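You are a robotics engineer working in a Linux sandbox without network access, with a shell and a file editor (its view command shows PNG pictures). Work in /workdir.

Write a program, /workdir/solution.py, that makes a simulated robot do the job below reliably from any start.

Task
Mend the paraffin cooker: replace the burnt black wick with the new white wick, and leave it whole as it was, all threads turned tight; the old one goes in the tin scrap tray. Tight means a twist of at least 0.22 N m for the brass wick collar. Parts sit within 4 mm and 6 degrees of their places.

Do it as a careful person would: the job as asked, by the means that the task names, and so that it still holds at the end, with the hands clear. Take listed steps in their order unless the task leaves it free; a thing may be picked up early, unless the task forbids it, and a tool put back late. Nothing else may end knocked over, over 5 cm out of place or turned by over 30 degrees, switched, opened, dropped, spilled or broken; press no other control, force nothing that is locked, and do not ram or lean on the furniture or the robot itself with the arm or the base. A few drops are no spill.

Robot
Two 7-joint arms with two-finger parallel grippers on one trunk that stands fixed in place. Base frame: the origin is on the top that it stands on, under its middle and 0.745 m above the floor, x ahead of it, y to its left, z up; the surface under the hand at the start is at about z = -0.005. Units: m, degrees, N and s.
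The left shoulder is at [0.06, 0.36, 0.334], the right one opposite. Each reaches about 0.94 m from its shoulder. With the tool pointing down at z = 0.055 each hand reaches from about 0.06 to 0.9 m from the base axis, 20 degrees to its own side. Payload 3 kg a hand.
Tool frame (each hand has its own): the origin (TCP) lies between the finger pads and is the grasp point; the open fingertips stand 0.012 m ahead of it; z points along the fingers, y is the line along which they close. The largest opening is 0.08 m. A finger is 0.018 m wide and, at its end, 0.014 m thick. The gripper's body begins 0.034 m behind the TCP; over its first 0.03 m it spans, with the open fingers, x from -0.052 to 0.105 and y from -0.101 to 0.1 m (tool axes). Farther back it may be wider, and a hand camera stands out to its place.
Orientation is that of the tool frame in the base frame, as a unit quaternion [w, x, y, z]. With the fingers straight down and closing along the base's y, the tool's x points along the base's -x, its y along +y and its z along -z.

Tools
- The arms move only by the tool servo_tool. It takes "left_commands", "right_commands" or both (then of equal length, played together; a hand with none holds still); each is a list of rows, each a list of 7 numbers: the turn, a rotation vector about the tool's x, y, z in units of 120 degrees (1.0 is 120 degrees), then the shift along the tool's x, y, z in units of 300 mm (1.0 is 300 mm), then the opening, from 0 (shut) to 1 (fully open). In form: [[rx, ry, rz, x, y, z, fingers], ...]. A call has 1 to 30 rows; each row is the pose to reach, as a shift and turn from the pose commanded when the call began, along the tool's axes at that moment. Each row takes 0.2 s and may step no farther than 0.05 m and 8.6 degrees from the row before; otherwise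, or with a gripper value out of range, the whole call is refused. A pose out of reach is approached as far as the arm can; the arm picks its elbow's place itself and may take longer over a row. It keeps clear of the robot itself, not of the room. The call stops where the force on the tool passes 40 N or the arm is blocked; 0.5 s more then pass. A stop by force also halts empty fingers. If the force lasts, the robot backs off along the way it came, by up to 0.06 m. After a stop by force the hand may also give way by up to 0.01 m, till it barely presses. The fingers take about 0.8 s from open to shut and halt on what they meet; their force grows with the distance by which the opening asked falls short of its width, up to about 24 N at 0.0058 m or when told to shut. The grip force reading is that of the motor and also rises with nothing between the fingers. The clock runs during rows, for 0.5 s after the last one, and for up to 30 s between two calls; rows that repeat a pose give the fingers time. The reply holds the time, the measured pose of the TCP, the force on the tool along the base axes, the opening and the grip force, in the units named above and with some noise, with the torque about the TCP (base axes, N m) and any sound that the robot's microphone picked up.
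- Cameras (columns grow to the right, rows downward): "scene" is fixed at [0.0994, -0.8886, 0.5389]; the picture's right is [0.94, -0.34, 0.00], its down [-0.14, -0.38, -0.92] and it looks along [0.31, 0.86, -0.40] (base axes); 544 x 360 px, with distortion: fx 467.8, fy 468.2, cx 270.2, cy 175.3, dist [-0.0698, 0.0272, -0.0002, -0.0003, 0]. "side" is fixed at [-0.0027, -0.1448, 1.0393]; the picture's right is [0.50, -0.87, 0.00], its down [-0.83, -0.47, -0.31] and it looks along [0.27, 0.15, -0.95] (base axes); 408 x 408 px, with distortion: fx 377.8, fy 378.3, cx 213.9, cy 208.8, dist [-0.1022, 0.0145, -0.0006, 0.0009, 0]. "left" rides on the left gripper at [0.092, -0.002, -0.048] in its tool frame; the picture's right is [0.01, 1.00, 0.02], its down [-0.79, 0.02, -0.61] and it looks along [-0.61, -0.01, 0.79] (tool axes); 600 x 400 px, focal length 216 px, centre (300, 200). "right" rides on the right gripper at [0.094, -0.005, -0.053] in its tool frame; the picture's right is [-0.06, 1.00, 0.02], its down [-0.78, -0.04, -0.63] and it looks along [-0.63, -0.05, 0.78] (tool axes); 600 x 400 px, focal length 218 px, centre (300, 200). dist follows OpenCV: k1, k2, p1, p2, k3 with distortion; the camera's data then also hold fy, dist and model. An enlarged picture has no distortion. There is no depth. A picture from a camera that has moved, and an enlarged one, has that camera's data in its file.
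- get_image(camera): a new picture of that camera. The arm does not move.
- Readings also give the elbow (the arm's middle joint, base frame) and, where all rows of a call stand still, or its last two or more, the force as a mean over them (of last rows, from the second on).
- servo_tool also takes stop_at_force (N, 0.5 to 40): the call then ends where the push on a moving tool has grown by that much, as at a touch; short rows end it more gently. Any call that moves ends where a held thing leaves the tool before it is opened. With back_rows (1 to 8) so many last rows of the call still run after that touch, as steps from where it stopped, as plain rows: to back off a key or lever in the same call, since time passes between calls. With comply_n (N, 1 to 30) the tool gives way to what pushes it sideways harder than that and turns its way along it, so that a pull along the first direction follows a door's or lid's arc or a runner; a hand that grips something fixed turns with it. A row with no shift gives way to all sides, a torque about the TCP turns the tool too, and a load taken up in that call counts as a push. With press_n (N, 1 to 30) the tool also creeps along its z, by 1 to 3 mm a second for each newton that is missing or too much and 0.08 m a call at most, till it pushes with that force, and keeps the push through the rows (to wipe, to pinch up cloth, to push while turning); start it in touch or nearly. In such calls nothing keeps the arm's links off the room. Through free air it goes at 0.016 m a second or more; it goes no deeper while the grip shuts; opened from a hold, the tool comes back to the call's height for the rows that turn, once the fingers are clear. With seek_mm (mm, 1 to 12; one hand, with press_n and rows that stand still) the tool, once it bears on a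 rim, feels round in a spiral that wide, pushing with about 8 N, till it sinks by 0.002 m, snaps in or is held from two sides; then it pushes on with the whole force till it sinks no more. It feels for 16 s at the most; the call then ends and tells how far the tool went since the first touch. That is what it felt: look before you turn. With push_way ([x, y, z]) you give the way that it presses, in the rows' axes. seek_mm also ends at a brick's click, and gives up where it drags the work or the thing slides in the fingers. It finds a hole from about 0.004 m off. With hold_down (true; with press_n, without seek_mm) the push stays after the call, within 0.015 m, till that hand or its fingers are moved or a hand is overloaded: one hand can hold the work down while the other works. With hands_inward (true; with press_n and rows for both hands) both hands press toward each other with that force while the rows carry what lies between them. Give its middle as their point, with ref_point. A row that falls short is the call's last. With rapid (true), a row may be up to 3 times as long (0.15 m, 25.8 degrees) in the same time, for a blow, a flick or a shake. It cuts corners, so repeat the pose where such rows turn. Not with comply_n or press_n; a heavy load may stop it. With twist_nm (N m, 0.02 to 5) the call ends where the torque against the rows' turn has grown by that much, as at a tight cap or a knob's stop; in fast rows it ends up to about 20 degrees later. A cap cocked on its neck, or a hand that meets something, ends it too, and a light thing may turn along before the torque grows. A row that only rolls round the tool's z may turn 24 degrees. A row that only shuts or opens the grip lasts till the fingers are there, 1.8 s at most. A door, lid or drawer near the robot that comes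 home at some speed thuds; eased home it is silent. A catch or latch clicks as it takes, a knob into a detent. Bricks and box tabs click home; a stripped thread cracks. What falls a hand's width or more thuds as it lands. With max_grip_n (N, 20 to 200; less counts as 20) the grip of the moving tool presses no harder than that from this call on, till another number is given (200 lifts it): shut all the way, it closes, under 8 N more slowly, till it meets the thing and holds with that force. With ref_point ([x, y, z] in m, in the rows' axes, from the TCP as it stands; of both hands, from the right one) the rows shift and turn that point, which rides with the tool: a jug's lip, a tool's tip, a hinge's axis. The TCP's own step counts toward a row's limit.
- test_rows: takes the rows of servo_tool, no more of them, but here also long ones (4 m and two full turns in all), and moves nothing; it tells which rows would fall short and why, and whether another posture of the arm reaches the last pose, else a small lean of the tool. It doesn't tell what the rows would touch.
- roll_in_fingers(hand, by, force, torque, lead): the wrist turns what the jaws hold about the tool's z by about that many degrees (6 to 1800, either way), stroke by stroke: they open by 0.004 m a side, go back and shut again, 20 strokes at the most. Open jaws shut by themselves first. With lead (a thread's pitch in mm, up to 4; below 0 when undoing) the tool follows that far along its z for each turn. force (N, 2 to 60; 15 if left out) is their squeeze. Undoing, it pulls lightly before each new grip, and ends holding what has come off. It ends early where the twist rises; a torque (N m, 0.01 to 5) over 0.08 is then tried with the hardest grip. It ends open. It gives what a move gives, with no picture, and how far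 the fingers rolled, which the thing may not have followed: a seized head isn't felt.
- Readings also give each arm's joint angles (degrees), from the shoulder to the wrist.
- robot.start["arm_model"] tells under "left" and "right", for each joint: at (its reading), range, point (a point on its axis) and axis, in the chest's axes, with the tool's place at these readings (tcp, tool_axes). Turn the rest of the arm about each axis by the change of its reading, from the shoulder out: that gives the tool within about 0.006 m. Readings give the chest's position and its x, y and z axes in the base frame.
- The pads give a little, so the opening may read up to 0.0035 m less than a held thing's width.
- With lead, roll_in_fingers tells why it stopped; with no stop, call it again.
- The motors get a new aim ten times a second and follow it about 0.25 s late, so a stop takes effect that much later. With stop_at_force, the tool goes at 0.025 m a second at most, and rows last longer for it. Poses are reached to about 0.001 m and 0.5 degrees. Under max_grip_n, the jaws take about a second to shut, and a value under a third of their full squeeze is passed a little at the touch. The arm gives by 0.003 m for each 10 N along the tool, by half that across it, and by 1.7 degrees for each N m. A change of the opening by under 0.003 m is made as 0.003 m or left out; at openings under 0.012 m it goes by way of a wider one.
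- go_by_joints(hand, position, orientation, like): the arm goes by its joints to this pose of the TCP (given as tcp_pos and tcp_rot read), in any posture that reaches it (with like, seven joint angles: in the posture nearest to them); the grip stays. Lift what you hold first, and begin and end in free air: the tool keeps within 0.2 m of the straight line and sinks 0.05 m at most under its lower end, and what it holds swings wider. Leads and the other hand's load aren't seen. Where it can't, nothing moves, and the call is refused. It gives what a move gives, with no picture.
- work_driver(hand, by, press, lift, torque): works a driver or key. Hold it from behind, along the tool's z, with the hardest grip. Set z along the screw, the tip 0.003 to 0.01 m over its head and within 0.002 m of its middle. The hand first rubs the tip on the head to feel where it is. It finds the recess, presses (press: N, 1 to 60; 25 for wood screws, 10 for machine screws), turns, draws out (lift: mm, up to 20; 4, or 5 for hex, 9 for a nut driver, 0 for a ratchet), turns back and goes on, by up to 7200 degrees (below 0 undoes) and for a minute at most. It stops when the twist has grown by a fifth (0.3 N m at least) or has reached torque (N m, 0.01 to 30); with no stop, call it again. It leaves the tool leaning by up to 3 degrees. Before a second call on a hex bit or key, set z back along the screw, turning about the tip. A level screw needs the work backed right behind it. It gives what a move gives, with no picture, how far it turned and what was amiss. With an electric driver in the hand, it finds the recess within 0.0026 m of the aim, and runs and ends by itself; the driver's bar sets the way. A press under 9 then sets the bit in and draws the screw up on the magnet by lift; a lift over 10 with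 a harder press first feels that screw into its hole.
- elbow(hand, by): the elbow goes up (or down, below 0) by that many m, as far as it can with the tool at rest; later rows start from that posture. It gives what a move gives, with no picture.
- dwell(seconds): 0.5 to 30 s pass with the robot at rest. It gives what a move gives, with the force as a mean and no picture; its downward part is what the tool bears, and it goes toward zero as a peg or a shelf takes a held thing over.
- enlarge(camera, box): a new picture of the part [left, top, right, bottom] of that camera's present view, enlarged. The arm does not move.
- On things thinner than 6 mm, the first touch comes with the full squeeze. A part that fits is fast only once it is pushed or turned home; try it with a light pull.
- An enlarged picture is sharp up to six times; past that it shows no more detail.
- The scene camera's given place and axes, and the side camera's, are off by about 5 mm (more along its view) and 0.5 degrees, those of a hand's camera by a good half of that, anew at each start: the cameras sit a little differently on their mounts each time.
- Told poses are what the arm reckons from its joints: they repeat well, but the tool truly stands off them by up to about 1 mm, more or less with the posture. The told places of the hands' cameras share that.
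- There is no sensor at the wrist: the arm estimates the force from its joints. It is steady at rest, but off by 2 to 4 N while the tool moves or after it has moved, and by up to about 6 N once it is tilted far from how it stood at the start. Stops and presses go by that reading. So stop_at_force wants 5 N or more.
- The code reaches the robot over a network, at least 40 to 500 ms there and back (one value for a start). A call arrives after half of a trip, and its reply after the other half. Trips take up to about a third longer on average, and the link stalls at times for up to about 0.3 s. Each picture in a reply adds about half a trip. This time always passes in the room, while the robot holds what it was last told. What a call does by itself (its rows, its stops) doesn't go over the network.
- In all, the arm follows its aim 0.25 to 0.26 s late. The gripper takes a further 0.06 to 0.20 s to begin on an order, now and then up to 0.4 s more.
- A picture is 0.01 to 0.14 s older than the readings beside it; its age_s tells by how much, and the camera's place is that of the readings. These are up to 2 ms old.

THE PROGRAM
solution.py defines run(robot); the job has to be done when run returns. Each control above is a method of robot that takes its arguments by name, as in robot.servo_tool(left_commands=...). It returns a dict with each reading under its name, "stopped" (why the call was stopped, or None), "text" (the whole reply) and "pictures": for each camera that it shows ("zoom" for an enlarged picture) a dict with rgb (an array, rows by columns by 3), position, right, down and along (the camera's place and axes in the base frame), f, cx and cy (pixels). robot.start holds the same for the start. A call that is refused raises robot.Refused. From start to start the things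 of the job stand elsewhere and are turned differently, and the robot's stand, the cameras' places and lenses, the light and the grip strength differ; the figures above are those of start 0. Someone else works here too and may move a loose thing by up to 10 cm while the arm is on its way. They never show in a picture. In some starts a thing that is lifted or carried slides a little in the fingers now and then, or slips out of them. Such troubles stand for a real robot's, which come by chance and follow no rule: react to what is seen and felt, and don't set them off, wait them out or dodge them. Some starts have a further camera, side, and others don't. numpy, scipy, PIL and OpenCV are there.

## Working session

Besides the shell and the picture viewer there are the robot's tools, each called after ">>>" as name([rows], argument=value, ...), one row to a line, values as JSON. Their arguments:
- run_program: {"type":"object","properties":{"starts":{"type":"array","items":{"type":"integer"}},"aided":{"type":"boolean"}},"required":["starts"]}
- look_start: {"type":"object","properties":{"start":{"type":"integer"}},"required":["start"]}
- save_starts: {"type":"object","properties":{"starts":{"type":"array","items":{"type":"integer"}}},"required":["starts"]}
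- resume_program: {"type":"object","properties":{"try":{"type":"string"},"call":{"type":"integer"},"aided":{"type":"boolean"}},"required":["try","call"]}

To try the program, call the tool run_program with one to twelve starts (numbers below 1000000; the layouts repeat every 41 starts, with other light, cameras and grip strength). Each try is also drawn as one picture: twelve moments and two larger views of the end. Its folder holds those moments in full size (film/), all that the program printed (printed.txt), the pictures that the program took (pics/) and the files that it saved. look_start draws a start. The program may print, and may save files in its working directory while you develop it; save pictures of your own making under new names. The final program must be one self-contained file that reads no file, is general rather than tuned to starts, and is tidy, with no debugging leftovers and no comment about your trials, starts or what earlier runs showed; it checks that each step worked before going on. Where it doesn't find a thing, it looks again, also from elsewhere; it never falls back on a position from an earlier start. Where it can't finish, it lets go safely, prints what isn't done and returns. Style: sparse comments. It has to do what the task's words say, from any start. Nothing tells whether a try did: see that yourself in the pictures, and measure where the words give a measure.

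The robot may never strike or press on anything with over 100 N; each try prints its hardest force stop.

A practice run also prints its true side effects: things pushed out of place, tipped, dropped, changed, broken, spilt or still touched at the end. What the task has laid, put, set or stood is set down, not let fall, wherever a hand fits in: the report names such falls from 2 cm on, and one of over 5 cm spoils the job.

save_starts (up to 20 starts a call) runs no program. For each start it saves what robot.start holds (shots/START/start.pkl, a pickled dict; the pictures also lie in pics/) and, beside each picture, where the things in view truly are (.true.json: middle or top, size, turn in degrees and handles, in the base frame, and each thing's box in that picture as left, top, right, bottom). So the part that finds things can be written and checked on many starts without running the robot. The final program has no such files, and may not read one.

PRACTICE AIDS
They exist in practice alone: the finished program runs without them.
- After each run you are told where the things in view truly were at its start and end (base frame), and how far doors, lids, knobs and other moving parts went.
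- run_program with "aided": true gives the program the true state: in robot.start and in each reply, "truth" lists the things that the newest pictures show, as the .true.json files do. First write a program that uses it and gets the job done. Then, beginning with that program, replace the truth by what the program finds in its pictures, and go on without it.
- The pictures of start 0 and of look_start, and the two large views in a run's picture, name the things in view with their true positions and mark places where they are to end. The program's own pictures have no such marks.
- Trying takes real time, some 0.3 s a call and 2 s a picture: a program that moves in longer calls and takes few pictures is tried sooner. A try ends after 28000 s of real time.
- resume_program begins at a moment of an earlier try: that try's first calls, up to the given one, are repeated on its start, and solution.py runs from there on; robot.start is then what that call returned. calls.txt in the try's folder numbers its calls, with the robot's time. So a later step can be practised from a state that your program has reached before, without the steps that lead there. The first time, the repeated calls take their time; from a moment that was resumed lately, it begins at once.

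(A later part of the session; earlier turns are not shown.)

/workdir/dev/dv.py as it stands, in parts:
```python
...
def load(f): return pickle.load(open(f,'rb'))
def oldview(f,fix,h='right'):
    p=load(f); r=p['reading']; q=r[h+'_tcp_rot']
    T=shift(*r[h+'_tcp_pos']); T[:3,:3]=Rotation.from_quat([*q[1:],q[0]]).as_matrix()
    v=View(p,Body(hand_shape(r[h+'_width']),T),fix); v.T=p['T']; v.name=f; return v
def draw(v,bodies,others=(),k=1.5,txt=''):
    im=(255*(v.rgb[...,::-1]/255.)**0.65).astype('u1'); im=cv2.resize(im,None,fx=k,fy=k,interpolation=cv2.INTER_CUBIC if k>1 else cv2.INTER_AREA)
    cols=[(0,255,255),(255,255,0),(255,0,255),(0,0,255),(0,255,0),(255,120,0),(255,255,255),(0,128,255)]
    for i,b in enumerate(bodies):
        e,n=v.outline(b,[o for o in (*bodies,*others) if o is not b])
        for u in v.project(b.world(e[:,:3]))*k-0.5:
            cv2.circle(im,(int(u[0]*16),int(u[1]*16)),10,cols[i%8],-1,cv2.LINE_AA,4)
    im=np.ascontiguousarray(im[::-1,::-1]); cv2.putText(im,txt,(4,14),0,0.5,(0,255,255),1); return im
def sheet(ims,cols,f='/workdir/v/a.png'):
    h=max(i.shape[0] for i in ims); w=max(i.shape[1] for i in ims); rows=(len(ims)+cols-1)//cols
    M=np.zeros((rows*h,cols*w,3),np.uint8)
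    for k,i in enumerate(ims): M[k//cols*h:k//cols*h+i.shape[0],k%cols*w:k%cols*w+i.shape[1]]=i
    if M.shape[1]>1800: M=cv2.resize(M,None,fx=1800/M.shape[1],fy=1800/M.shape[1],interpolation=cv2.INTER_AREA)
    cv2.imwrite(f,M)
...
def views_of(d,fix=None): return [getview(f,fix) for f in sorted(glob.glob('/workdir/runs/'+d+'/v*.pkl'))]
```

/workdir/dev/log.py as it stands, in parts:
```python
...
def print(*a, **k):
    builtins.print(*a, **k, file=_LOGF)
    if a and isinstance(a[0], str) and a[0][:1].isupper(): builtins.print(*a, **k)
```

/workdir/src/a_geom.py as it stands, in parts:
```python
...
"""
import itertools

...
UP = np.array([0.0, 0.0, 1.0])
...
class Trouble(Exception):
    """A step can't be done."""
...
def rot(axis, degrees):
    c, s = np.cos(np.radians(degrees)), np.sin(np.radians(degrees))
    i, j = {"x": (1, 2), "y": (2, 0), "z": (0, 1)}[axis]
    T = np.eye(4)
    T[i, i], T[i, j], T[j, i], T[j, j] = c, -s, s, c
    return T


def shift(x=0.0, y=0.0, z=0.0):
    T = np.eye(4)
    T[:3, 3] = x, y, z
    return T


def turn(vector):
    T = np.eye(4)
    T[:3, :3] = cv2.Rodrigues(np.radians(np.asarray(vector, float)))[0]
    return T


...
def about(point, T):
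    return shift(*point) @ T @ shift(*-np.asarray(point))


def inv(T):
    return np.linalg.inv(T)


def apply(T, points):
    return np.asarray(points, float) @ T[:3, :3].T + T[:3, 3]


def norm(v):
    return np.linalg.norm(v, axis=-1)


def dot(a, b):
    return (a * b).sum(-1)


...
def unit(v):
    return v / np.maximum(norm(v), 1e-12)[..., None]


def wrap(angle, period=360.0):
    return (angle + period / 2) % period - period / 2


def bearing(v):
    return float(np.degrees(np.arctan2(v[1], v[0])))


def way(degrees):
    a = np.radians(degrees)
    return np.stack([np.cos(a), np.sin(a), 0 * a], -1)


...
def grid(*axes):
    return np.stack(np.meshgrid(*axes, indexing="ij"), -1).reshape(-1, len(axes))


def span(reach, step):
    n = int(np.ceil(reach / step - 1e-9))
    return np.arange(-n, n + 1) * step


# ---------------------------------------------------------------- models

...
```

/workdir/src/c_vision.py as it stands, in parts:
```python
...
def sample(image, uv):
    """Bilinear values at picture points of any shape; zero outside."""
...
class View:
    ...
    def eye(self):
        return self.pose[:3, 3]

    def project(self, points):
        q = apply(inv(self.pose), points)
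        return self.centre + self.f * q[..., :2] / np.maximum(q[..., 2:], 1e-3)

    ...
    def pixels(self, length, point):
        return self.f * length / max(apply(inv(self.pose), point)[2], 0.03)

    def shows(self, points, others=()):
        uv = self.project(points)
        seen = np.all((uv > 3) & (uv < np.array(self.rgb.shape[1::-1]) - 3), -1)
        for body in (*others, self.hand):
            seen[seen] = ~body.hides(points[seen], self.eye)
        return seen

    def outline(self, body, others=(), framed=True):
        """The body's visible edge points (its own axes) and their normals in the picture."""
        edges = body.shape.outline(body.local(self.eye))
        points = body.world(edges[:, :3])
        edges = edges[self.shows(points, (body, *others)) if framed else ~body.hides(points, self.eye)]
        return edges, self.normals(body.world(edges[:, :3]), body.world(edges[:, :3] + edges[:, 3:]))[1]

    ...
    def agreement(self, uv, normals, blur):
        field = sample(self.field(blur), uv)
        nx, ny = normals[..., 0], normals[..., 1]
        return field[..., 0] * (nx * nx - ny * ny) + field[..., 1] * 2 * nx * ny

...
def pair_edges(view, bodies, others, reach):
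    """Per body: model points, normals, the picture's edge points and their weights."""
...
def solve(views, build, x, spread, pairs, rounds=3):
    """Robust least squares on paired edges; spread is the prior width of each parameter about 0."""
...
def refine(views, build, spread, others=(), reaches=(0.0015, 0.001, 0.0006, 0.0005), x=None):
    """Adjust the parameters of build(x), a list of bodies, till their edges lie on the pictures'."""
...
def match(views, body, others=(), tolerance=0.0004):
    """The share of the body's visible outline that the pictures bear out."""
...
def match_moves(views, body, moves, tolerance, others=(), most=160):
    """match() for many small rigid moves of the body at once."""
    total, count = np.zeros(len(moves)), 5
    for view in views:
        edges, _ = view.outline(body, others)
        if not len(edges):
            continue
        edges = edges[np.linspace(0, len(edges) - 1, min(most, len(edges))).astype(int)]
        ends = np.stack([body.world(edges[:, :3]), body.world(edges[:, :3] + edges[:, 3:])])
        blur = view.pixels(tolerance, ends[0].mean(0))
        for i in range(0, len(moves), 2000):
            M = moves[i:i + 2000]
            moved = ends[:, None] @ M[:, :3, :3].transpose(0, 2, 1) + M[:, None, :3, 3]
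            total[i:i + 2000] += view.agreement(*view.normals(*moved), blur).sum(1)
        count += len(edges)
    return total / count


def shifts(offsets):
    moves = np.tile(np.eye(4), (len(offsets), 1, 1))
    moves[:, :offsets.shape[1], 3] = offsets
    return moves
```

View /workdir/v/a.png

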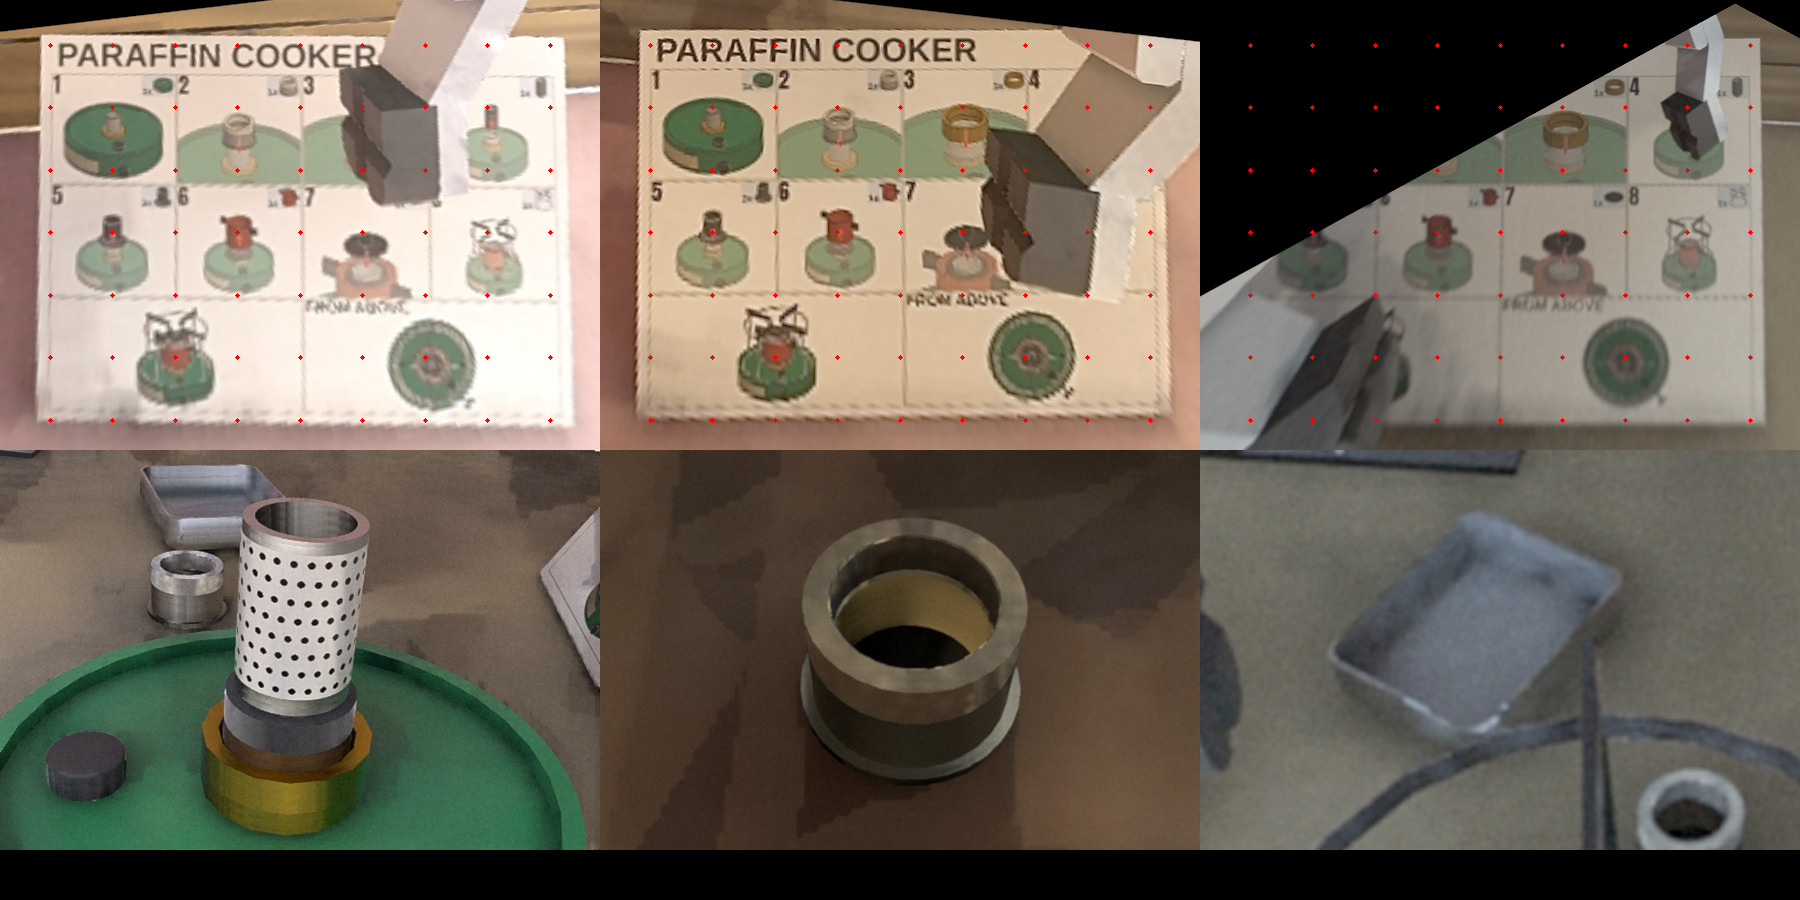

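```bash
cd /workdir && python3 - <<'EOF'
p='/workdir/src/a_geom.py'; s=open(p).read()
s=s[:s.index('# ---------------------------------------------------------------- models')]
open(p,'w').write(s+'''def shifts(offsets):
    moves = np.tile(np.eye(4), (len(offsets), 1, 1))
    moves[:, :offsets.shape[1], 3] = offsets
    return moves


def place(poses, points):
    """The points at each of many poses."""
    return points @ np.swapaxes(poses[..., :3, :3], -1, -2) + poses[..., None, :3, 3]


def thinned(points, pace):
    return points[np.unique(np.round(points / pace), axis=0, return_index=True)[1]]


''')
p='/workdir/src/c_vision.py'; s=open(p).read()
s=s[:s.index('def shifts(offsets)')]
s=s.replace('''            M = moves[i:i + 2000]
            moved = ends[:, None] @ M[:, :3, :3].transpose(0, 2, 1) + M[:, None, :3, 3]
''','''            moved = place(moves[i:i + 2000], ends[:, None])
''')
s+='''def best_move(views, body, moves, tolerance, others=()):
    return body.at(moves[match_moves(views, body, moves, tolerance, others).argmax()] @ body.pose)


def slide(views, body, reaches, others=(), axes=np.eye(3), finest=0.0012):
    """The body shifted along the axes, within reaches, to where it matches best."""
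    reaches = np.array(reaches, float)
    while reaches.max() > finest:
        step = np.clip(reaches.max() / 8, 0.0007, 0.005)
        body = best_move(views, body, shifts(grid(*[span(r, step) for r in reaches]) @ axes), 0.6 * step, others)
        reaches = np.minimum(reaches, 1.5 * step)
    return body


def swivel(views, body, reach, others=(), step=1.5):
    """The body turned about its own axis to where it matches best."""
    sectors = span(max(reach - 15, 0), 30)
    turns = np.array([body.pose @ rot("z", a) @ inv(body.pose) for a in span(min(reach, 15), step)])
    tries = [best_move(views, body.at(body.pose @ rot("z", a)), turns, 0.001, others) for a in sectors]
    return max(tries, key=lambda b: match(views, b, others, 0.001))


def fit(views, body, spread, others=(), **options):
    """The body with its pose refined; spread bounds the shifts and turns along the base axes."""
    def build(x):
        return [body.at(shift(*x[:3]) @ about(body.middle, turn(x[3:])) @ body.pose)]

    return build(refine(views, build, np.maximum(spread, 1e-7), others, **options))[0]


'''
open(p,'w').write(s)
EOF
cat > src/b_models.py <<'EOF'
# ---------------------------------------------------------------- models

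class Shape:
    """Upright rings (r_in, r_out, z0, z1[, x, y]), boxes (pose, half sizes) and rods (a, b, r).

    marks (r, z) add or take away circular edges; lines (a, b), if given, are the only edges.
    """

    def __init__(self, rings=(), boxes=(), rods=(), marks=(), lines=(), pace=2.5):
        self.rings = [tuple(r) + (0.0, 0.0)[:6 - len(r)] for r in rings]
        self.boxes = [(T, inv(T), np.array(half, float)) for T, half in boxes]
        self.rods = [(np.array(a, float), np.array(b, float), r) for a, b, r in rods]
        self.pace = pace
        edges, circles = [np.zeros((0, 6))], {(r, z, 0.0, 0.0) for r, z in marks}
        for r_in, r_out, z0, z1, x, y in self.rings:
            circles ^= {(r, z, x, y) for r in (r_in, r_out) if r for z in (z0, z1)}
        for r, z, x, y in sorted(circles):
            a = np.linspace(0, 360, int(np.clip(6.3 * r / pace, 16, 110)), endpoint=False)
            edges.append(np.hstack([r * way(a) + [x, y, z], way(a + 90)]))
        if not lines:
            lines = [apply(T, pair) for T, _, half in self.boxes
                     for pair in itertools.combinations(grid(*[(-h, h) for h in half]), 2)
                     if np.count_nonzero(pair[0] - pair[1]) == 1]
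        self.edges = np.vstack(edges + [self.line(*np.array(pair, float)) for pair in lines])

    def line(self, a, b):
        n = int(norm(b - a) / self.pace) - 1
        t = (np.arange(n)[:, None] + 1) / max(n + 1, 1)
        return np.hstack([a + t * (b - a), np.tile(unit(b - a), (len(t), 1))])

    def outline(self, eye):
        """Points and tangents of the edges and silhouettes, as seen from eye."""
        found = [self.edges]
        for _, r, z0, z1, x, y in self.rings:
            to_eye = eye[:2] - [x, y]
            if norm(to_eye) > 1.3 * r:
                for side in (-1, 1):
                    p = r * way(bearing(to_eye) + side * np.degrees(np.arccos(r / norm(to_eye))))
                    found.append(self.line(p + [x, y, z0], p + [x, y, z1]))
        for a, b, r in self.rods:
            line, aside = self.line(a, b), np.r_[r * unit(np.cross(b - a, eye - a)), 0, 0, 0]
            found += [line + aside, line - aside]
        return np.vstack(found)

    def hides(self, points, eye, skin=0.3):
        """Which of the lines from points to eye run through the shape."""
        d = eye - points
        d = np.where(np.abs(d) < 1e-9, 1e-9, d)
        hit = np.zeros(len(points), bool)
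        flat = dot(d[:, :2], d[:, :2])
        for r_in, r_out, z0, z1, x, y in self.rings:
            q = points[:, :2] - [x, y]
            middle = -dot(q, d[:, :2]) / flat
            miss = dot(q, q) - middle ** 2 * flat
            outer = np.sqrt(np.maximum((r_out - skin) ** 2 - miss, 0) / flat)
            inner = np.sqrt(np.maximum((r_in + skin) ** 2 - miss, 0) / flat) * (r_in > 0)
            ta, tb = (z0 + skin - points[:, 2]) / d[:, 2], (z1 - skin - points[:, 2]) / d[:, 2]
            lo = np.maximum(np.maximum(np.minimum(ta, tb), middle - outer), 0)
            hi = np.minimum(np.minimum(np.maximum(ta, tb), middle + outer), 1)
            hit |= (lo < hi) & ((lo < middle - inner) | (hi > middle + inner))
        for _, back, half in self.boxes:
            q, e = apply(back, points), d @ back[:3, :3].T
            e = np.where(np.abs(e) < 1e-9, 1e-9, e)
            ta, tb = (skin - half - q) / e, (half - skin - q) / e
            hit |= np.maximum(np.minimum(ta, tb).max(1), 0) < np.minimum(np.maximum(ta, tb).min(1), 1)
        for a, b, r in self.rods:
            e, w = b - a, a - points
            de, dd, we, wd = d @ e, dot(d, d), w @ e, dot(w, d)
            det = np.maximum(dd * (e @ e) - de ** 2, 1e-9)
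            t, s = (wd * (e @ e) - we * de) / det, (wd * de - we * dd) / det
            miss = norm(w + s[:, None] * e - t[:, None] * d)
            hit |= (miss < r - skin) & (t > 0) & (t < 1) & (abs(s - 0.5) < 0.53)
        return hit

    def gap(self, points):
        """The distance of points from the shape, below zero inside."""
        def outside(*over):
            return np.sqrt(sum(np.maximum(v, 0) ** 2 for v in over)) + np.minimum(np.max(over, 0), 0)

        gaps = []
        for r_in, r_out, z0, z1, x, y in self.rings:
            r, z = np.hypot(points[:, 0] - x, points[:, 1] - y), points[:, 2]
            gaps.append(outside(np.maximum(r - r_out, (r_in or -r_out) - r), np.maximum(z - z1, z0 - z)))
        for _, back, half in self.boxes:
            gaps.append(outside(*(abs(apply(back, points)) - half).T))
        for a, b, r in self.rods:
            t = np.clip((points - a) @ (b - a) / dot(b - a, b - a), 0, 1)
            gaps.append(norm(points - a - t[:, None] * (b - a)) - r)
        return np.min(gaps, 0)

    def surface(self, pace):
        """Points spread over the outside."""
        def steps(a, b):
            return np.linspace(a, b, int(np.ceil(np.linalg.norm(b - a) / pace)) + 1)

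        found = []
        for _, r, z0, z1, x, y in self.rings:
            found += [r * way(np.arange(0, 360, 15 if r > 30 else 30)) + [x, y, z] for z in steps(z0, z1)]
        for T, _, half in self.boxes:
            points = grid(*[steps(-h, h) for h in half])
            found.append(apply(T, points[np.any(abs(points) == half, 1)]))
        for a, b, r in self.rods:
            found += [steps(a, b) + r * side for side in (-UP, unit((a + b) * [1, 1, 0]))]
        return np.vstack(found)

    @functools.cached_property
    def skin(self):
        return self.surface(6 * self.pace)


class Group:
    """Shapes fixed to each other; members are (shape, pose in mm)."""

    def __init__(self, members):
        self.members = [(shape, T, inv(T)) for shape, T in members]
        self.skin = np.vstack([apply(T, shape.skin) for shape, T in members])

    def outline(self, eye):
        found = [(shape.outline(apply(back, eye)), T) for shape, T, back in self.members]
        return np.vstack([np.hstack([apply(T, e[:, :3]), e[:, 3:] @ T[:3, :3].T]) for e, T in found])

    def hides(self, points, eye):
        return np.any([shape.hides(apply(back, points), apply(back, eye)) for shape, _, back in self.members], 0)


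class Body:
    def __init__(self, shape, pose=np.eye(4), scale=1.0):
        self.shape, self.pose, self.scale = shape, pose, scale

    def at(self, pose):
        moved = copy.copy(self)
        moved.pose = pose
        return moved

    def world(self, points):
        return apply(self.pose, np.asarray(points) * self.scale / 1000)

    def local(self, points):
        return apply(inv(self.pose), points) * 1000 / self.scale

    def hides(self, points, eye):
        return self.shape.hides(self.local(points), self.local(eye))

    @property
    def skin(self):
        return self.world(self.shape.skin)

    @property
    def middle(self):
        return self.world(UP * self.shape.skin[:, 2].max() / 2)

    def gap(self, points, most=0.1):
        """Distances of points from the body, cut off at most."""
        q, k = self.local(points), self.scale / 1000
        slack = most / k + max([r for _, _, r in self.shape.rods], default=0)
        near = np.all((q > self.shape.skin.min(0) - slack) & (q < self.shape.skin.max(0) + slack), -1)
        gaps = np.full(near.shape, most)
        gaps[near] = np.minimum(self.shape.gap(q[near]) * k, most)
        return gaps


def joined(first, *rest):
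    """Bodies of one scale as a single body with the first one's pose."""
    members = [(body.shape, inv(first.pose) @ body.pose) for body in (first, *rest)]
    for _, T in members:
        T[:3, 3] *= 1000 / first.scale
    return Body(Group(members), first.pose, first.scale)


def block(x0, x1, y0, y1, z0, z1, frame=np.eye(4)):
    return (frame @ shift((x0 + x1) / 2, (y0 + y1) / 2, (z0 + z1) / 2),
            (abs(x1 - x0) / 2, abs(y1 - y0) / 2, abs(z1 - z0) / 2))


def fins(count, r0, r1, thick, z0, z1):
    return [block(r0, r1, -thick / 2, thick / 2, z0, z1, rot("z", 360 * k / count)) for k in range(count)]


def hoop(r, z, wire):
    return [(r * way(a) + z * UP, r * way(a + 22.5) + z * UP, wire) for a in np.arange(0, 360, 22.5)]


def fingers(width, spare=0.0):
    w, e = width * 500, spare
    return [box for s in (-1, 1) for box in (
        block(-9 - e, 9 + e, s * (w - e / 3), s * (w + 14 + e), -9, 12 + e),
        block(-10.5 - e, 10.5 + e, s * (w + 3), s * (w + 27 + e), -40, -7 + 3 * e))]


def hand_shape(width):
    """What of the hand its own camera sees."""
    return Shape(boxes=[block(-52, 35, -101, 101, -100, -33), *fingers(width, 1.5)], pace=50)


FACE = rot("x", 60)
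LEAFLET = Shape(
    boxes=[block(-210, 210, 0, 305, -4, 0, FACE), block(-210, 210, 100, 195, 0, 160)],
    lines=[apply(FACE, [(-210, y, 0), (210, y, 0)]) for y in (0, 96, 186, 274, 305)]
    + [apply(FACE, [(x, y, 0), (x, 274, 0)]) for x, y in ((-210, 0), (-101, 96), (0, 0), (101, 96), (210, 0))],
    pace=9)
TRAY = Shape(
    boxes=[block(-58, 58, -48, 48, 0, 3), block(-58, -55, -48, 48, 0, 24), block(55, 58, -48, 48, 0, 24),
           block(-58, 58, -48, -45, 0, 24), block(-58, 58, 45, 48, 0, 24)],
    lines=[line for s in (-1, 1) for line in (
        [(-48, 47 * s, 24), (48, 47 * s, 24)], [(57 * s, -38, 24), (57 * s, 38, 24)],
        [(-48, 48 * s, 4), (48, 48 * s, 4)], [(58 * s, -38, 4), (58 * s, 38, 4)])])
TANK = Shape([(0, 99.4, 0, 48.2), (92, 99.4, 48.2, 57.1), (0, 23.6, 48.2, 57.1), (12.2, 15.4, 57.1, 89.5)],
             marks=[(99.4, 0)])
FITTINGS = Shape([(0, 12.4, 48.2, 60.2, 64.4, 0)], rods=[((112, 0, 34), (121, 0, 34), 13)])
STAND = Shape(boxes=fins(4, 17.5, 93.4, 3.4, 120.3, 134.7), pace=4,
              rods=hoop(81.4, 118.1, 2.4) + hoop(89, 3.6, 2.7)
              + [(89 * way(a) + 3.6 * UP, 80.7 * way(a) + 118.1 * UP, 2.4) for a in range(0, 360, 90)])
SPREADER = Shape([(0, 13.5, 0, 7.6), (0, 27.8, 7.6, 10.4), (0, 7.5, 10.4, 23.8)], pace=1.8)
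CASING = Shape([(33.7, 37.8, 0, 66.6)], fins(2, 37.6, 63.5, 6, 44, 63.4))
OUTER = Shape([(22.6, 40.8, 0, 3), (22.6, 33.1, 3, 9.6), (22.6, 26.3, 9.6, 70.4)],
              marks=[(26.3, 13), (26.3, 66.5)])
INNER = Shape([(0, 11.3, 0, 9), (14.5, 18.4, 9, 64.2)], marks=[(18.4, 14.5), (18.4, 60.4)], pace=2)
COLLAR = Shape([(24.3, 27.6, 0, 9), (22.1, 27.6, 9, 19.9)])
WICK = Shape([(16, 23.4, 0, 2.4), (16, 20.7, 2.4, 19.7), (16.2, 21, 19.7, 30.2)], marks=[(20.7, 19.7), (16.2, 19.7)],
             pace=2)
MOUNTS = Shape(
    [(0, 56, -20, 100)] + [(0, r, -20, z, 60, y) for y in (-360, 360) for r, z in ((76, 70), (62, 270))],
    [block(-110, 52, -32, 32, 70, 112)] + [block(-110, x, y - 97, y + 97, -20, z)
                                           for y in (-360, 360) for x, z in ((157, 2), (70, 60))],
    [((-15, 0, 110), (-150, 0, 800), 22)], pace=20)


EOF
sed -i 's/^import itertools/import copy\nimport functools\nimport itertools/' src/a_geom.py
cat > src/e_find.py <<'EOF'
# ---------------------------------------------------------------- finding things

def find_cooker(views, level):
    """Where green surrounds orange, roughly."""
    spots = shifts(grid(np.arange(0, 0.8, 0.008), np.arange(-0.8, 0.8, 0.008), [level]))
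    around = way(np.arange(0, 360, 20))
    score = 0
    for view in views:
        green = view.tone[..., 1] - view.tone[..., 0]
        deck, casing, table = (sample(green, view.project(place(spots, r * around + z * UP))).mean(1)
                               for r, z in ((0.078, 0.052), (0.03, 0.11), (0.14, 0)))
        score = score + np.maximum(np.minimum(deck - casing, deck - table), 0)
    if score.max() < 0.15:
        raise Trouble("the cooker isn't in sight")
    return spots[score.argmax()]


def in_line(view, body, aside, deep):
    """The body shifted to where this one picture has it, whatever the camera's error."""
    ray = unit(body.middle - view.eye)
    across = unit(np.cross(ray, view.pose[:3, 1]))
    body = slide([view], body, (aside, aside, deep / 3), axes=np.array([across, np.cross(ray, across), 3 * ray]))
    return fit([view], body, [0.004] * 3 + [0.5] * 3)


def calibrate(views, arms, cooker, level, aside, deep):
    """The cooker's place and size together with each camera's error, from several sides."""
    pairs = [[(*pair[:4], 12) for pair in pair_edges(v, [in_line(v, cooker, aside, deep)], (), 0.001)]
             for v in views]

    def build(x):
        for arm, fix in zip(arms, x[5:].reshape(-1, 6)):
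            arm.fix[:] = fix
        pose = shift(x[0], x[1], level + x[2] - cooker.pose[2, 3]) @ cooker.pose @ rot("z", x[3])
        return [Body(cooker.shape, pose, cooker.scale + x[4])]

    spread = np.array([0.02, 0.02, 0.008, 3, 0.08] + ([0.003] * 3 + [0.3] * 3) * len(arms))
    x = solve(views, build, np.zeros(len(spread)), 10 * spread, pairs, 5)
    return build(refine(views, build, spread, x=x, reaches=(0.001, 0.0006)))[0]


def scan(views, body, spots, tolerance, others=(), tile=0.12):
    """match() of the body shifted by each of many spots."""
    scores = np.zeros(len(spots))
    tiles = np.unique(np.round(spots / [tile, tile, 0.03]), axis=0, return_inverse=True)[1].ravel()
    for k in range(tiles.max(initial=-1) + 1):
        own = spots[tiles == k]
        centre = own.mean(0)
        there = body.at(shift(*centre) @ body.pose)
        total, weight = np.zeros(len(own)), np.full(len(own), 0.5)
        for view in views:
            seen = view.shows(body.middle + own, others)
            if seen.any():
                edges, normals = view.outline(there, framed=False)
                some = np.linspace(0, len(edges) - 1, 70).astype(int)
                uv = view.project(there.world(edges[some, :3]) + (own[seen] - centre)[:, None])
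                total[seen] += view.agreement(uv, normals[some], view.pixels(tolerance, there.middle)).mean(1)
                weight += seen
        scores[tiles == k] = total / weight
    return scores


def peaks(spots, scores, count, apart_by):
    best, scores = [], scores.copy()
    while len(best) < count and scores.max(initial=0) > 0:
        best.append(scores.argmax())
        scores[norm(spots - spots[best[-1]]) < apart_by] = 0
    return best


def stretch(views, body, others, spread):
    """Refine the place, turn and size of something that stands on the table."""
    def build(x):
        return [Body(body.shape, shift(*x[:2]) @ body.pose @ rot("z", x[2]), body.scale + x[3])]

    return build(refine(views, build, (0.01, 0.01, 4, spread), others, (0.006, 0.004, 0.003, 0.002)))[0]


def find_leaflet(views, near, others):
    tries = []
    for yaw, size in itertools.product(np.arange(-130, -49, 5), (0.94, 1.0, 1.06)):
        body = Body(LEAFLET, shift(*near) @ rot("z", yaw) @ shift(0, 0.25, 0.002), size)
        edges = LEAFLET.edges[::4]
        offsets = grid(span(0.3, 0.012), span(0.17, 0.008), [0]) @ body.pose[:3, :3].T
        score = 0
        for view in views:
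            points = body.world(edges[:, :3]) + offsets[:, None]
            uv, normals = view.normals(points, points + edges[:, 3:] @ body.pose[:3, :3].T / 1000)
            score = score + (view.agreement(uv, normals, 2.8) * sample(view.open, uv / 4)).mean(1)
        tries.append((score.max(), body.at(shift(*offsets[score.argmax()]) @ body.pose)))
    tries = [stretch(views, body, others, 0.05) for _, body in sorted(tries, key=lambda t: -t[0])[:5]]
    return max(tries, key=lambda body: match(views, body, others, 0.002))


def find_table(views, inside, others):
    """The table's four edges as (outward normal, distance from the origin), round the points inside."""
    centre, along = inside.mean(0), span(0.4, 0.02)
    masks = [view.uncovered(others, centre[2]) for view in views]
    best = -1, None
    for yaw in span(24, 0.75):
        total, edges = 0, []
        for normal in way(yaw + np.arange(0, 360, 90)):
            side = np.cross(UP, normal)
            out = ((inside - centre) @ normal).max() + np.arange(0.005, 0.6, 0.004)
            points = centre + out[:, None, None] * normal + along[:, None] * side
            votes, seen = 0, 25
            for view, mask in zip(views, masks):
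                uv, normals = view.normals(points, points + side / 1000)
                weight = sample(mask, uv / 4)
                votes, seen = votes + (view.agreement(uv, normals, 1.4) * weight).sum(1), seen + weight.sum(1)
            score = votes / seen
            first = np.argmax(score >= min(0.6 * score.max(), 0.3))
            total += score[first:first + 4].max()
            edges.append((normal, centre @ normal + out[first]))
        best = max(best, (total, edges), key=lambda t: t[0])
    return best[1]


EOF
python3 - <<'EOF'
p='/workdir/src/c_vision.py'; s=open(p).read()
s=s.replace('''    def outline(self, body, others=(), framed=True):''','''    def uncovered(self, others=(), level=0.0):
        """At a quarter of the picture's size: 1 where the table's plane would show."""
        rows, columns = self.rgb.shape[:2]
        rays = self.rays(grid(np.arange(2, rows, 4), np.arange(2, columns, 4))[:, ::-1])
        points = self.eye + rays * (level - self.eye[2]) / np.minimum(rays[:, 2:], -0.1)
        mask = self.shows(points, others).reshape(len(range(2, rows, 4)), -1)
        return ndimage.binary_erosion(mask).astype(np.float32)

    @functools.cached_property
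    def open(self):
        return self.uncovered()

    def outline(self, body, others=(), framed=True):''')
open(p,'w').write(s)
EOF
cd dev && cat > p1.py <<'EOF'
from dv import *
class A:
    def __init__(s): s.fix=np.zeros(6)
ims=[]
for d in sorted(glob.glob('/workdir/runs/013*'))[int(sys.argv[1]):int(sys.argv[2])]:
    arms={'left':A(),'right':A()}
    vs=views_of(d.split('/')[-1],{k:a.fix for k,a in arms.items()}); T=vs[-1].T
    t0=time.time()
    P=find_cooker(vs[2:4],-0.005); t=T['green paraffin cooker tank']; C=np.array([*t['centre'][:2],t['foot_top_z'][0]])
    e0=(P[:3,3]-C)*1000
    s=1.03
    ROUND=Shape([(0,99.4,0,48.2),(92,99.4,48.2,57.1),(33.7,37.8,74.8,141.4),(0,27.8,74.8,147.5),(78,83,164,168.5)],marks=[(99.4,0)])
    c=calibrate(vs[2:4],list(arms.values()),Body(ROUND,P,s),-0.005,0.02,0.05)
    e1=(c.pose[:3,3]-C)*1000; s1=c.scale; t1=time.time()
    close=vs[4::2]
    c=calibrate(vs[2:4]+close,list(arms.values()),c,-0.005,0.01,0.015); s=c.scale
    mk=lambda sh,z:Body(sh,c.pose@shift(z=z*s/1000),s)
    tank=mk(TANK,0); core=[tank,mk(SPREADER,137.1),mk(OUTER,71.9)]
    st=swivel(close,mk(STAND,48.2),45,[c]); ca=swivel(close,mk(CASING,74.8),90,core+[st]); fi=swivel(close,mk(FITTINGS,0),180,core+[st,ca])
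    w=calibrate(vs[2:4]+close,list(arms.values()),joined(fi,*core,st,ca),-0.005,0.0,0.0); t2=time.time()
    y=lambda b,m,o=0:round(wrap(bearing(b.pose[:,0])-t['yaw']-o,m),1)
    print(d[-8:],e0.round(0),e1.round(0),((w.pose[:3,3]-C)*1000).round(1),'s %.3f %.3f %.3f true %.3f'%(s1,s,w.scale,min(t['size'][:2])/0.2),y(st,90),y(ca,180),y(fi,360,-45),'m',[round(match([v],w),2) for v in vs[2:4]+close],'t %.1f %.1f'%(t1-t0,t2-t1))
    print('     fix',[(a.fix*([1000]*3+[1]*3)).round(1) for a in arms.values()])
    oth=[w,Body(MOUNTS)]
    lf=find_leaflet(vs[:4],w.pose[:3,3],oth); tl=T['paraffin cooker leaflet']; t3=time.time()
    print('     leaflet',((lf.world([0,96,0])[:2]-tl['centre'][:2])*1000).round(0),round(bearing(lf.pose[:,0])-tl['yaw'],1),round(lf.scale-tl['size'][0]/0.42,3),round(match(vs[:4],lf,oth,0.002),2),'t %.1f'%(t3-t2))
    ins=np.vstack([w.world(100*way(np.arange(0,360,30))),lf.world([(-210,0,0),(210,0,0),(-210,190,0),(210,190,0)])])
    ed=find_table(vs[:4],ins,oth+[lf]); print('     table',round(bearing(ed[0][0]),1),[round(float(e[1]),3) for e in ed],'size %.3f %.3f'%(ed[0][1]+ed[2][1],ed[1][1]+ed[3][1]),'t %.1f'%(time.time()-t3))
    cs=[ed[i][0]*ed[i][1]+ed[(i+1)%4][0]*ed[(i+1)%4][1] for i in range(4)]
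    tb=Body(Shape(lines=[(cs[i]*1000,cs[(i+1)%4]*1000) for i in range(4)],pace=12),shift(z=w.pose[2,3]))
    ims+=[draw(v,[w,lf,tb],k=1,txt=d[-8:]) for v in vs[2:4]]
    pickle.dump(({k:a.fix for k,a in arms.items()},w.pose,w.scale,lf.pose,lf.scale,ed),open(d+'/cal.pkl','wb'))
sheet(ims,4,'/workdir/v/a%s.png'%sys.argv[1])
EOF
export OMP_NUM_THREADS=1 OPENBLAS_NUM_THREADS=1; (python3 p1.py 0 6 > /tmp/a.txt 2>&1 & python3 p1.py 6 12 > /tmp/b.txt 2>&1; wait); cat /tmp/a.txt /tmp/b.txt
```

```text
start103 [  8. -15.   3.] [ 0. -0.  3.] [0.4 0.2 7.6] s 0.969 0.958 0.961 true 0.970 -0.6 0.9 -0.6 m [0.7, 0.6, 0.69, 0.71, 0.71, 0.76, 0.76] t 0.6 3.3
     fix [array([ 2.4,  0.2,  6.9,  0.1, -0.5, -0.2]), array([ 2.1, -0.4, -5.4, -0. ,  0. , -0.2])]
     leaflet [-5.  1.] 0.6 -0.016 0.67 t 6.0
     table 3.7 [0.756, 0.873, -0.073, 0.402] size 0.683 1.275 t 1.3
_start43 [-10. -23.   0.] [ 0. -1. -2.] [-1.   0.5 -0.6] s 1.029 1.015 1.027 true 1.030 0.7 0.7 0.7 m [0.62, 0.65, 0.67, 0.69, 0.69, 0.7, 0.71] t 0.6 3.3
     fix [array([-1.1,  0.8,  4.4,  0. ,  0.1, -0.1]), array([-0. , -2.6, -5.5, -0.1,  0.3, -0.1])]
     leaflet [-3. -1.] 1.0 -0.003 0.7 t 6.4
     table 3.7 [0.74, 0.473, 0.087, 0.811] size 0.826 1.284 t 1.4
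_start45 [-18.  18.  -2.] [-2.  1. -1.] [0.8 1.1 2.5] s 1.004 0.987 1.001 true 1.005 -0.2 -0.2 -0.2 m [0.69, 0.6, 0.68, 0.68, 0.67, 0.72, 0.73, 0.73] t 0.5 3.9
     fix [array([ 0.8, -1.6, -1.4, -0.3, -0.3, -0.3]), array([ 0.2,  1.8,  1.8, -0.4, -0. ,  0.1])]
     leaflet [-2.  2.] -0.3 -0.002 0.74 t 6.4
     table 6.8 [0.75, 0.588, 0.085, 0.694] size 0.835 1.282 t 1.4
_start47 [0. 0. 2.] [-1.  1.  4.] [ 0.   0.2 -0.1] s 0.977 0.978 0.979 true 0.980 -0.5 -0.5 -0.5 m [0.7, 0.65, 0.66, 0.68, 0.72, 0.72, 0.76, 0.75] t 0.6 3.9
     fix [array([ 1.4, -0.1,  2.7, -0.1, -0. , -0.2]), array([ 0.5, -0.5,  2.4, -0.1, -0.3,  0.2])]
     leaflet [-1.  0.] 0.1 -0.004 0.77 t 6.4
     table 0.0 [0.743, 0.619, 0.093, 0.671] size 0.837 1.290 t 1.4
_start48 [-18. -11.   4.] [-3. -1.  3.] [-0.8  0.2 -0.8] s 0.981 0.978 0.982 true 0.980 0.2 0.2 0.2 m [0.6, 0.58, 0.66, 0.68, 0.69, 0.72, 0.69] t 0.5 3.4
     fix [array([-0.9,  2.5,  5. , -0. ,  0.2, -0. ]), array([-0.3,  0.2,  6.7,  0. ,  0.2,  0.3])]
     leaflet [-1.  1.] 0.0 0.001 0.7 t 6.2
     table -2.3 [0.646, 0.506, -0.121, 0.782] size 0.525 1.288 t 1.3
_start50 [ 4. 33.  4.] [0. 3. 7.] [0.2 0.2 2.1] s 1.088 1.084 1.100 true 1.105 -0.2 -0.2 1.3 m [0.69, 0.66, 0.73, 0.72, 0.72, 0.74, 0.74, 0.74] t 0.6 3.9
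     fix [array([ 2.4,  1. , -2.2, -0.1, -0.2,  0.1]), array([-1.5, -2. ,  2.6,  0.2, -0.5,  0.5])]
     leaflet [-1. -0.] 0.1 0.005 0.68 t 5.8
     table 6.0 [0.764, 0.608, 0.071, 0.668] size 0.834 1.276 t 1.4
_start55 [ 0. -9. -5.] [ 1. -2. -3.] [-0.1  0.3 -1.8] s 1.077 1.071 1.087 true 1.090 0.5 0.5 0.5 m [0.53, 0.65, 0.7, 0.68, 0.68, 0.75, 0.66] t 0.6 3.3
     fix [array([ 5. , -3.3, -6. , -0.3, -0. , -0. ]), array([-1.4, -0.8, -3.1, -0.3,  0.1, -0.2])]
     leaflet [-0. -3.] -0.2 -0.003 0.66 t 5.9
     table -5.2 [0.763, 0.564, 0.069, 0.717] size 0.832 1.280 t 1.3
_start57 [-17. -16.   1.] [-0.  2.  3.] [-1.1  0.5  1.2] s 1.048 1.042 1.051 true 1.055 -0.0 -0.0 -0.0 m [0.61, 0.67, 0.69, 0.7, 0.7, 0.69, 0.68, 0.69] t 0.6 4.0
     fix [array([-0.7, -1. ,  1.3,  0.1,  0.2, -0.4]), array([-2.2, -0.5, -1. , -0. , -0.1, -0.1])]
     leaflet [-4. -2.] 0.4 -0.008 0.7 t 6.2
     table -6.8 [0.623, 0.66, -0.059, 0.625] size 0.564 1.285 t 1.4
_start63 [  9. -21.   0.] [3. 1. 4.] [ 0.3 -0.1  0.3] s 0.987 0.980 0.989 true 0.990 -0.4 -0.4 1.1 m [0.61, 0.65, 0.72, 0.7, 0.7, 0.71, 0.7, 0.71] t 0.6 4.0
     fix [array([ 1.9, -4.1,  6.3,  0. , -0.2, -0.1]), array([-1.9, -0. , -0.2, -0.1, -0.1, -0.3])]
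     leaflet [-1. -0.] -0.2 -0.004 0.75 t 6.1
     table -4.5 [0.738, 0.587, 0.1, 0.701] size 0.838 1.288 t 1.4
_start70 [-2.  8. -2.] [ 1. -1. -2.] [-0.2  1.3  0.5] s 1.011 0.994 1.011 true 1.015 0.5 0.5 0.5 m [0.61, 0.61, 0.63, 0.65, 0.66, 0.75, 0.73] t 0.6 3.5
     fix [array([ 1.1, -0.9, -2.3, -0.2, -0. , -0.1]), array([-0.7, -2.1,  0.2,  0.1,  0.2, -0. ])]
     leaflet [-1.  0.] 0.5 -0.001 0.74 t 6.1
     table -3.7 [0.744, 0.538, 0.091, 0.748] size 0.835 1.286 t 1.4
_start77 [-2. -1.  5.] [ 0. -1.  6.] [-0.7  0.   1.3] s 1.017 1.009 1.027 true 1.030 -0.1 -0.1 -0.1 m [0.65, 0.67, 0.7, 0.71, 0.7, 0.71, 0.75, 0.68] t 0.6 3.9
     fix [array([ 3.1,  1.3, -2. , -0. ,  0.4,  0. ]), array([-2.9, -3.4, -3.1, -0.1,  0.2,  0.3])]
     leaflet [-1.  1.] 0.9 0.004 0.68 t 5.8
     table 5.2 [0.742, 0.614, 0.095, 0.672] size 0.837 1.285 t 1.3
_start93 [-6. -5.  5.] [ 0. -2.  2.] [-0.3  0.1 -0.4] s 1.047 1.049 1.047 true 1.050 -0.0 -0.0 1.5 m [0.58, 0.6, 0.66, 0.65, 0.65, 0.64, 0.73, 0.63] t 0.5 3.8
     fix [array([ 2. , -2.9,  1.4, -0.2, -0.1,  0.1]), array([0.3, 1.1, 1.8, 0.1, 0.1, 0.2])]
     leaflet [-2. -1.] 0.0 -0.0 0.72 t 5.9
     table -5.2 [0.606, 0.417, 0.066, 0.872] size 0.673 1.289 t 1.4
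```

```bash
cd /workdir/dev && cat > f1.py <<'EOF'
from m2 import *
def pads(w,hx=9,t=9,z0=-9,z1=12,y0=0):
    return Shape(boxes=[block(-hx,hx,sg*(w*500+y0),sg*(w*500+t),z0,z1) for sg in(-1,1)],pace=1.5)
ims=[]
for n in('all_1','standP_1','casing_g1','spreader_pre','casing_pre','outer_pre'):
    v=oldview(D+n+'.pkl',fix); w=load(D+n+'.pkl')['reading']['right_width']
    b=Body(pads(w),v.hand.pose); v.hand=v.hand.at(shift(z=5))
    im=draw(v,[b],k=3); c=(np.array([600,400])-v.project(b.world([0,-w*500-5,0])))*3
    x0=int(np.clip(c[0]-300,0,1200)); y0=int(np.clip(c[1]-300,0,600)); ims.append(im[y0:y0+600,x0:x0+600])
sheet(ims,3)
EOF
python3 f1.py
```

```text
(no output)
```

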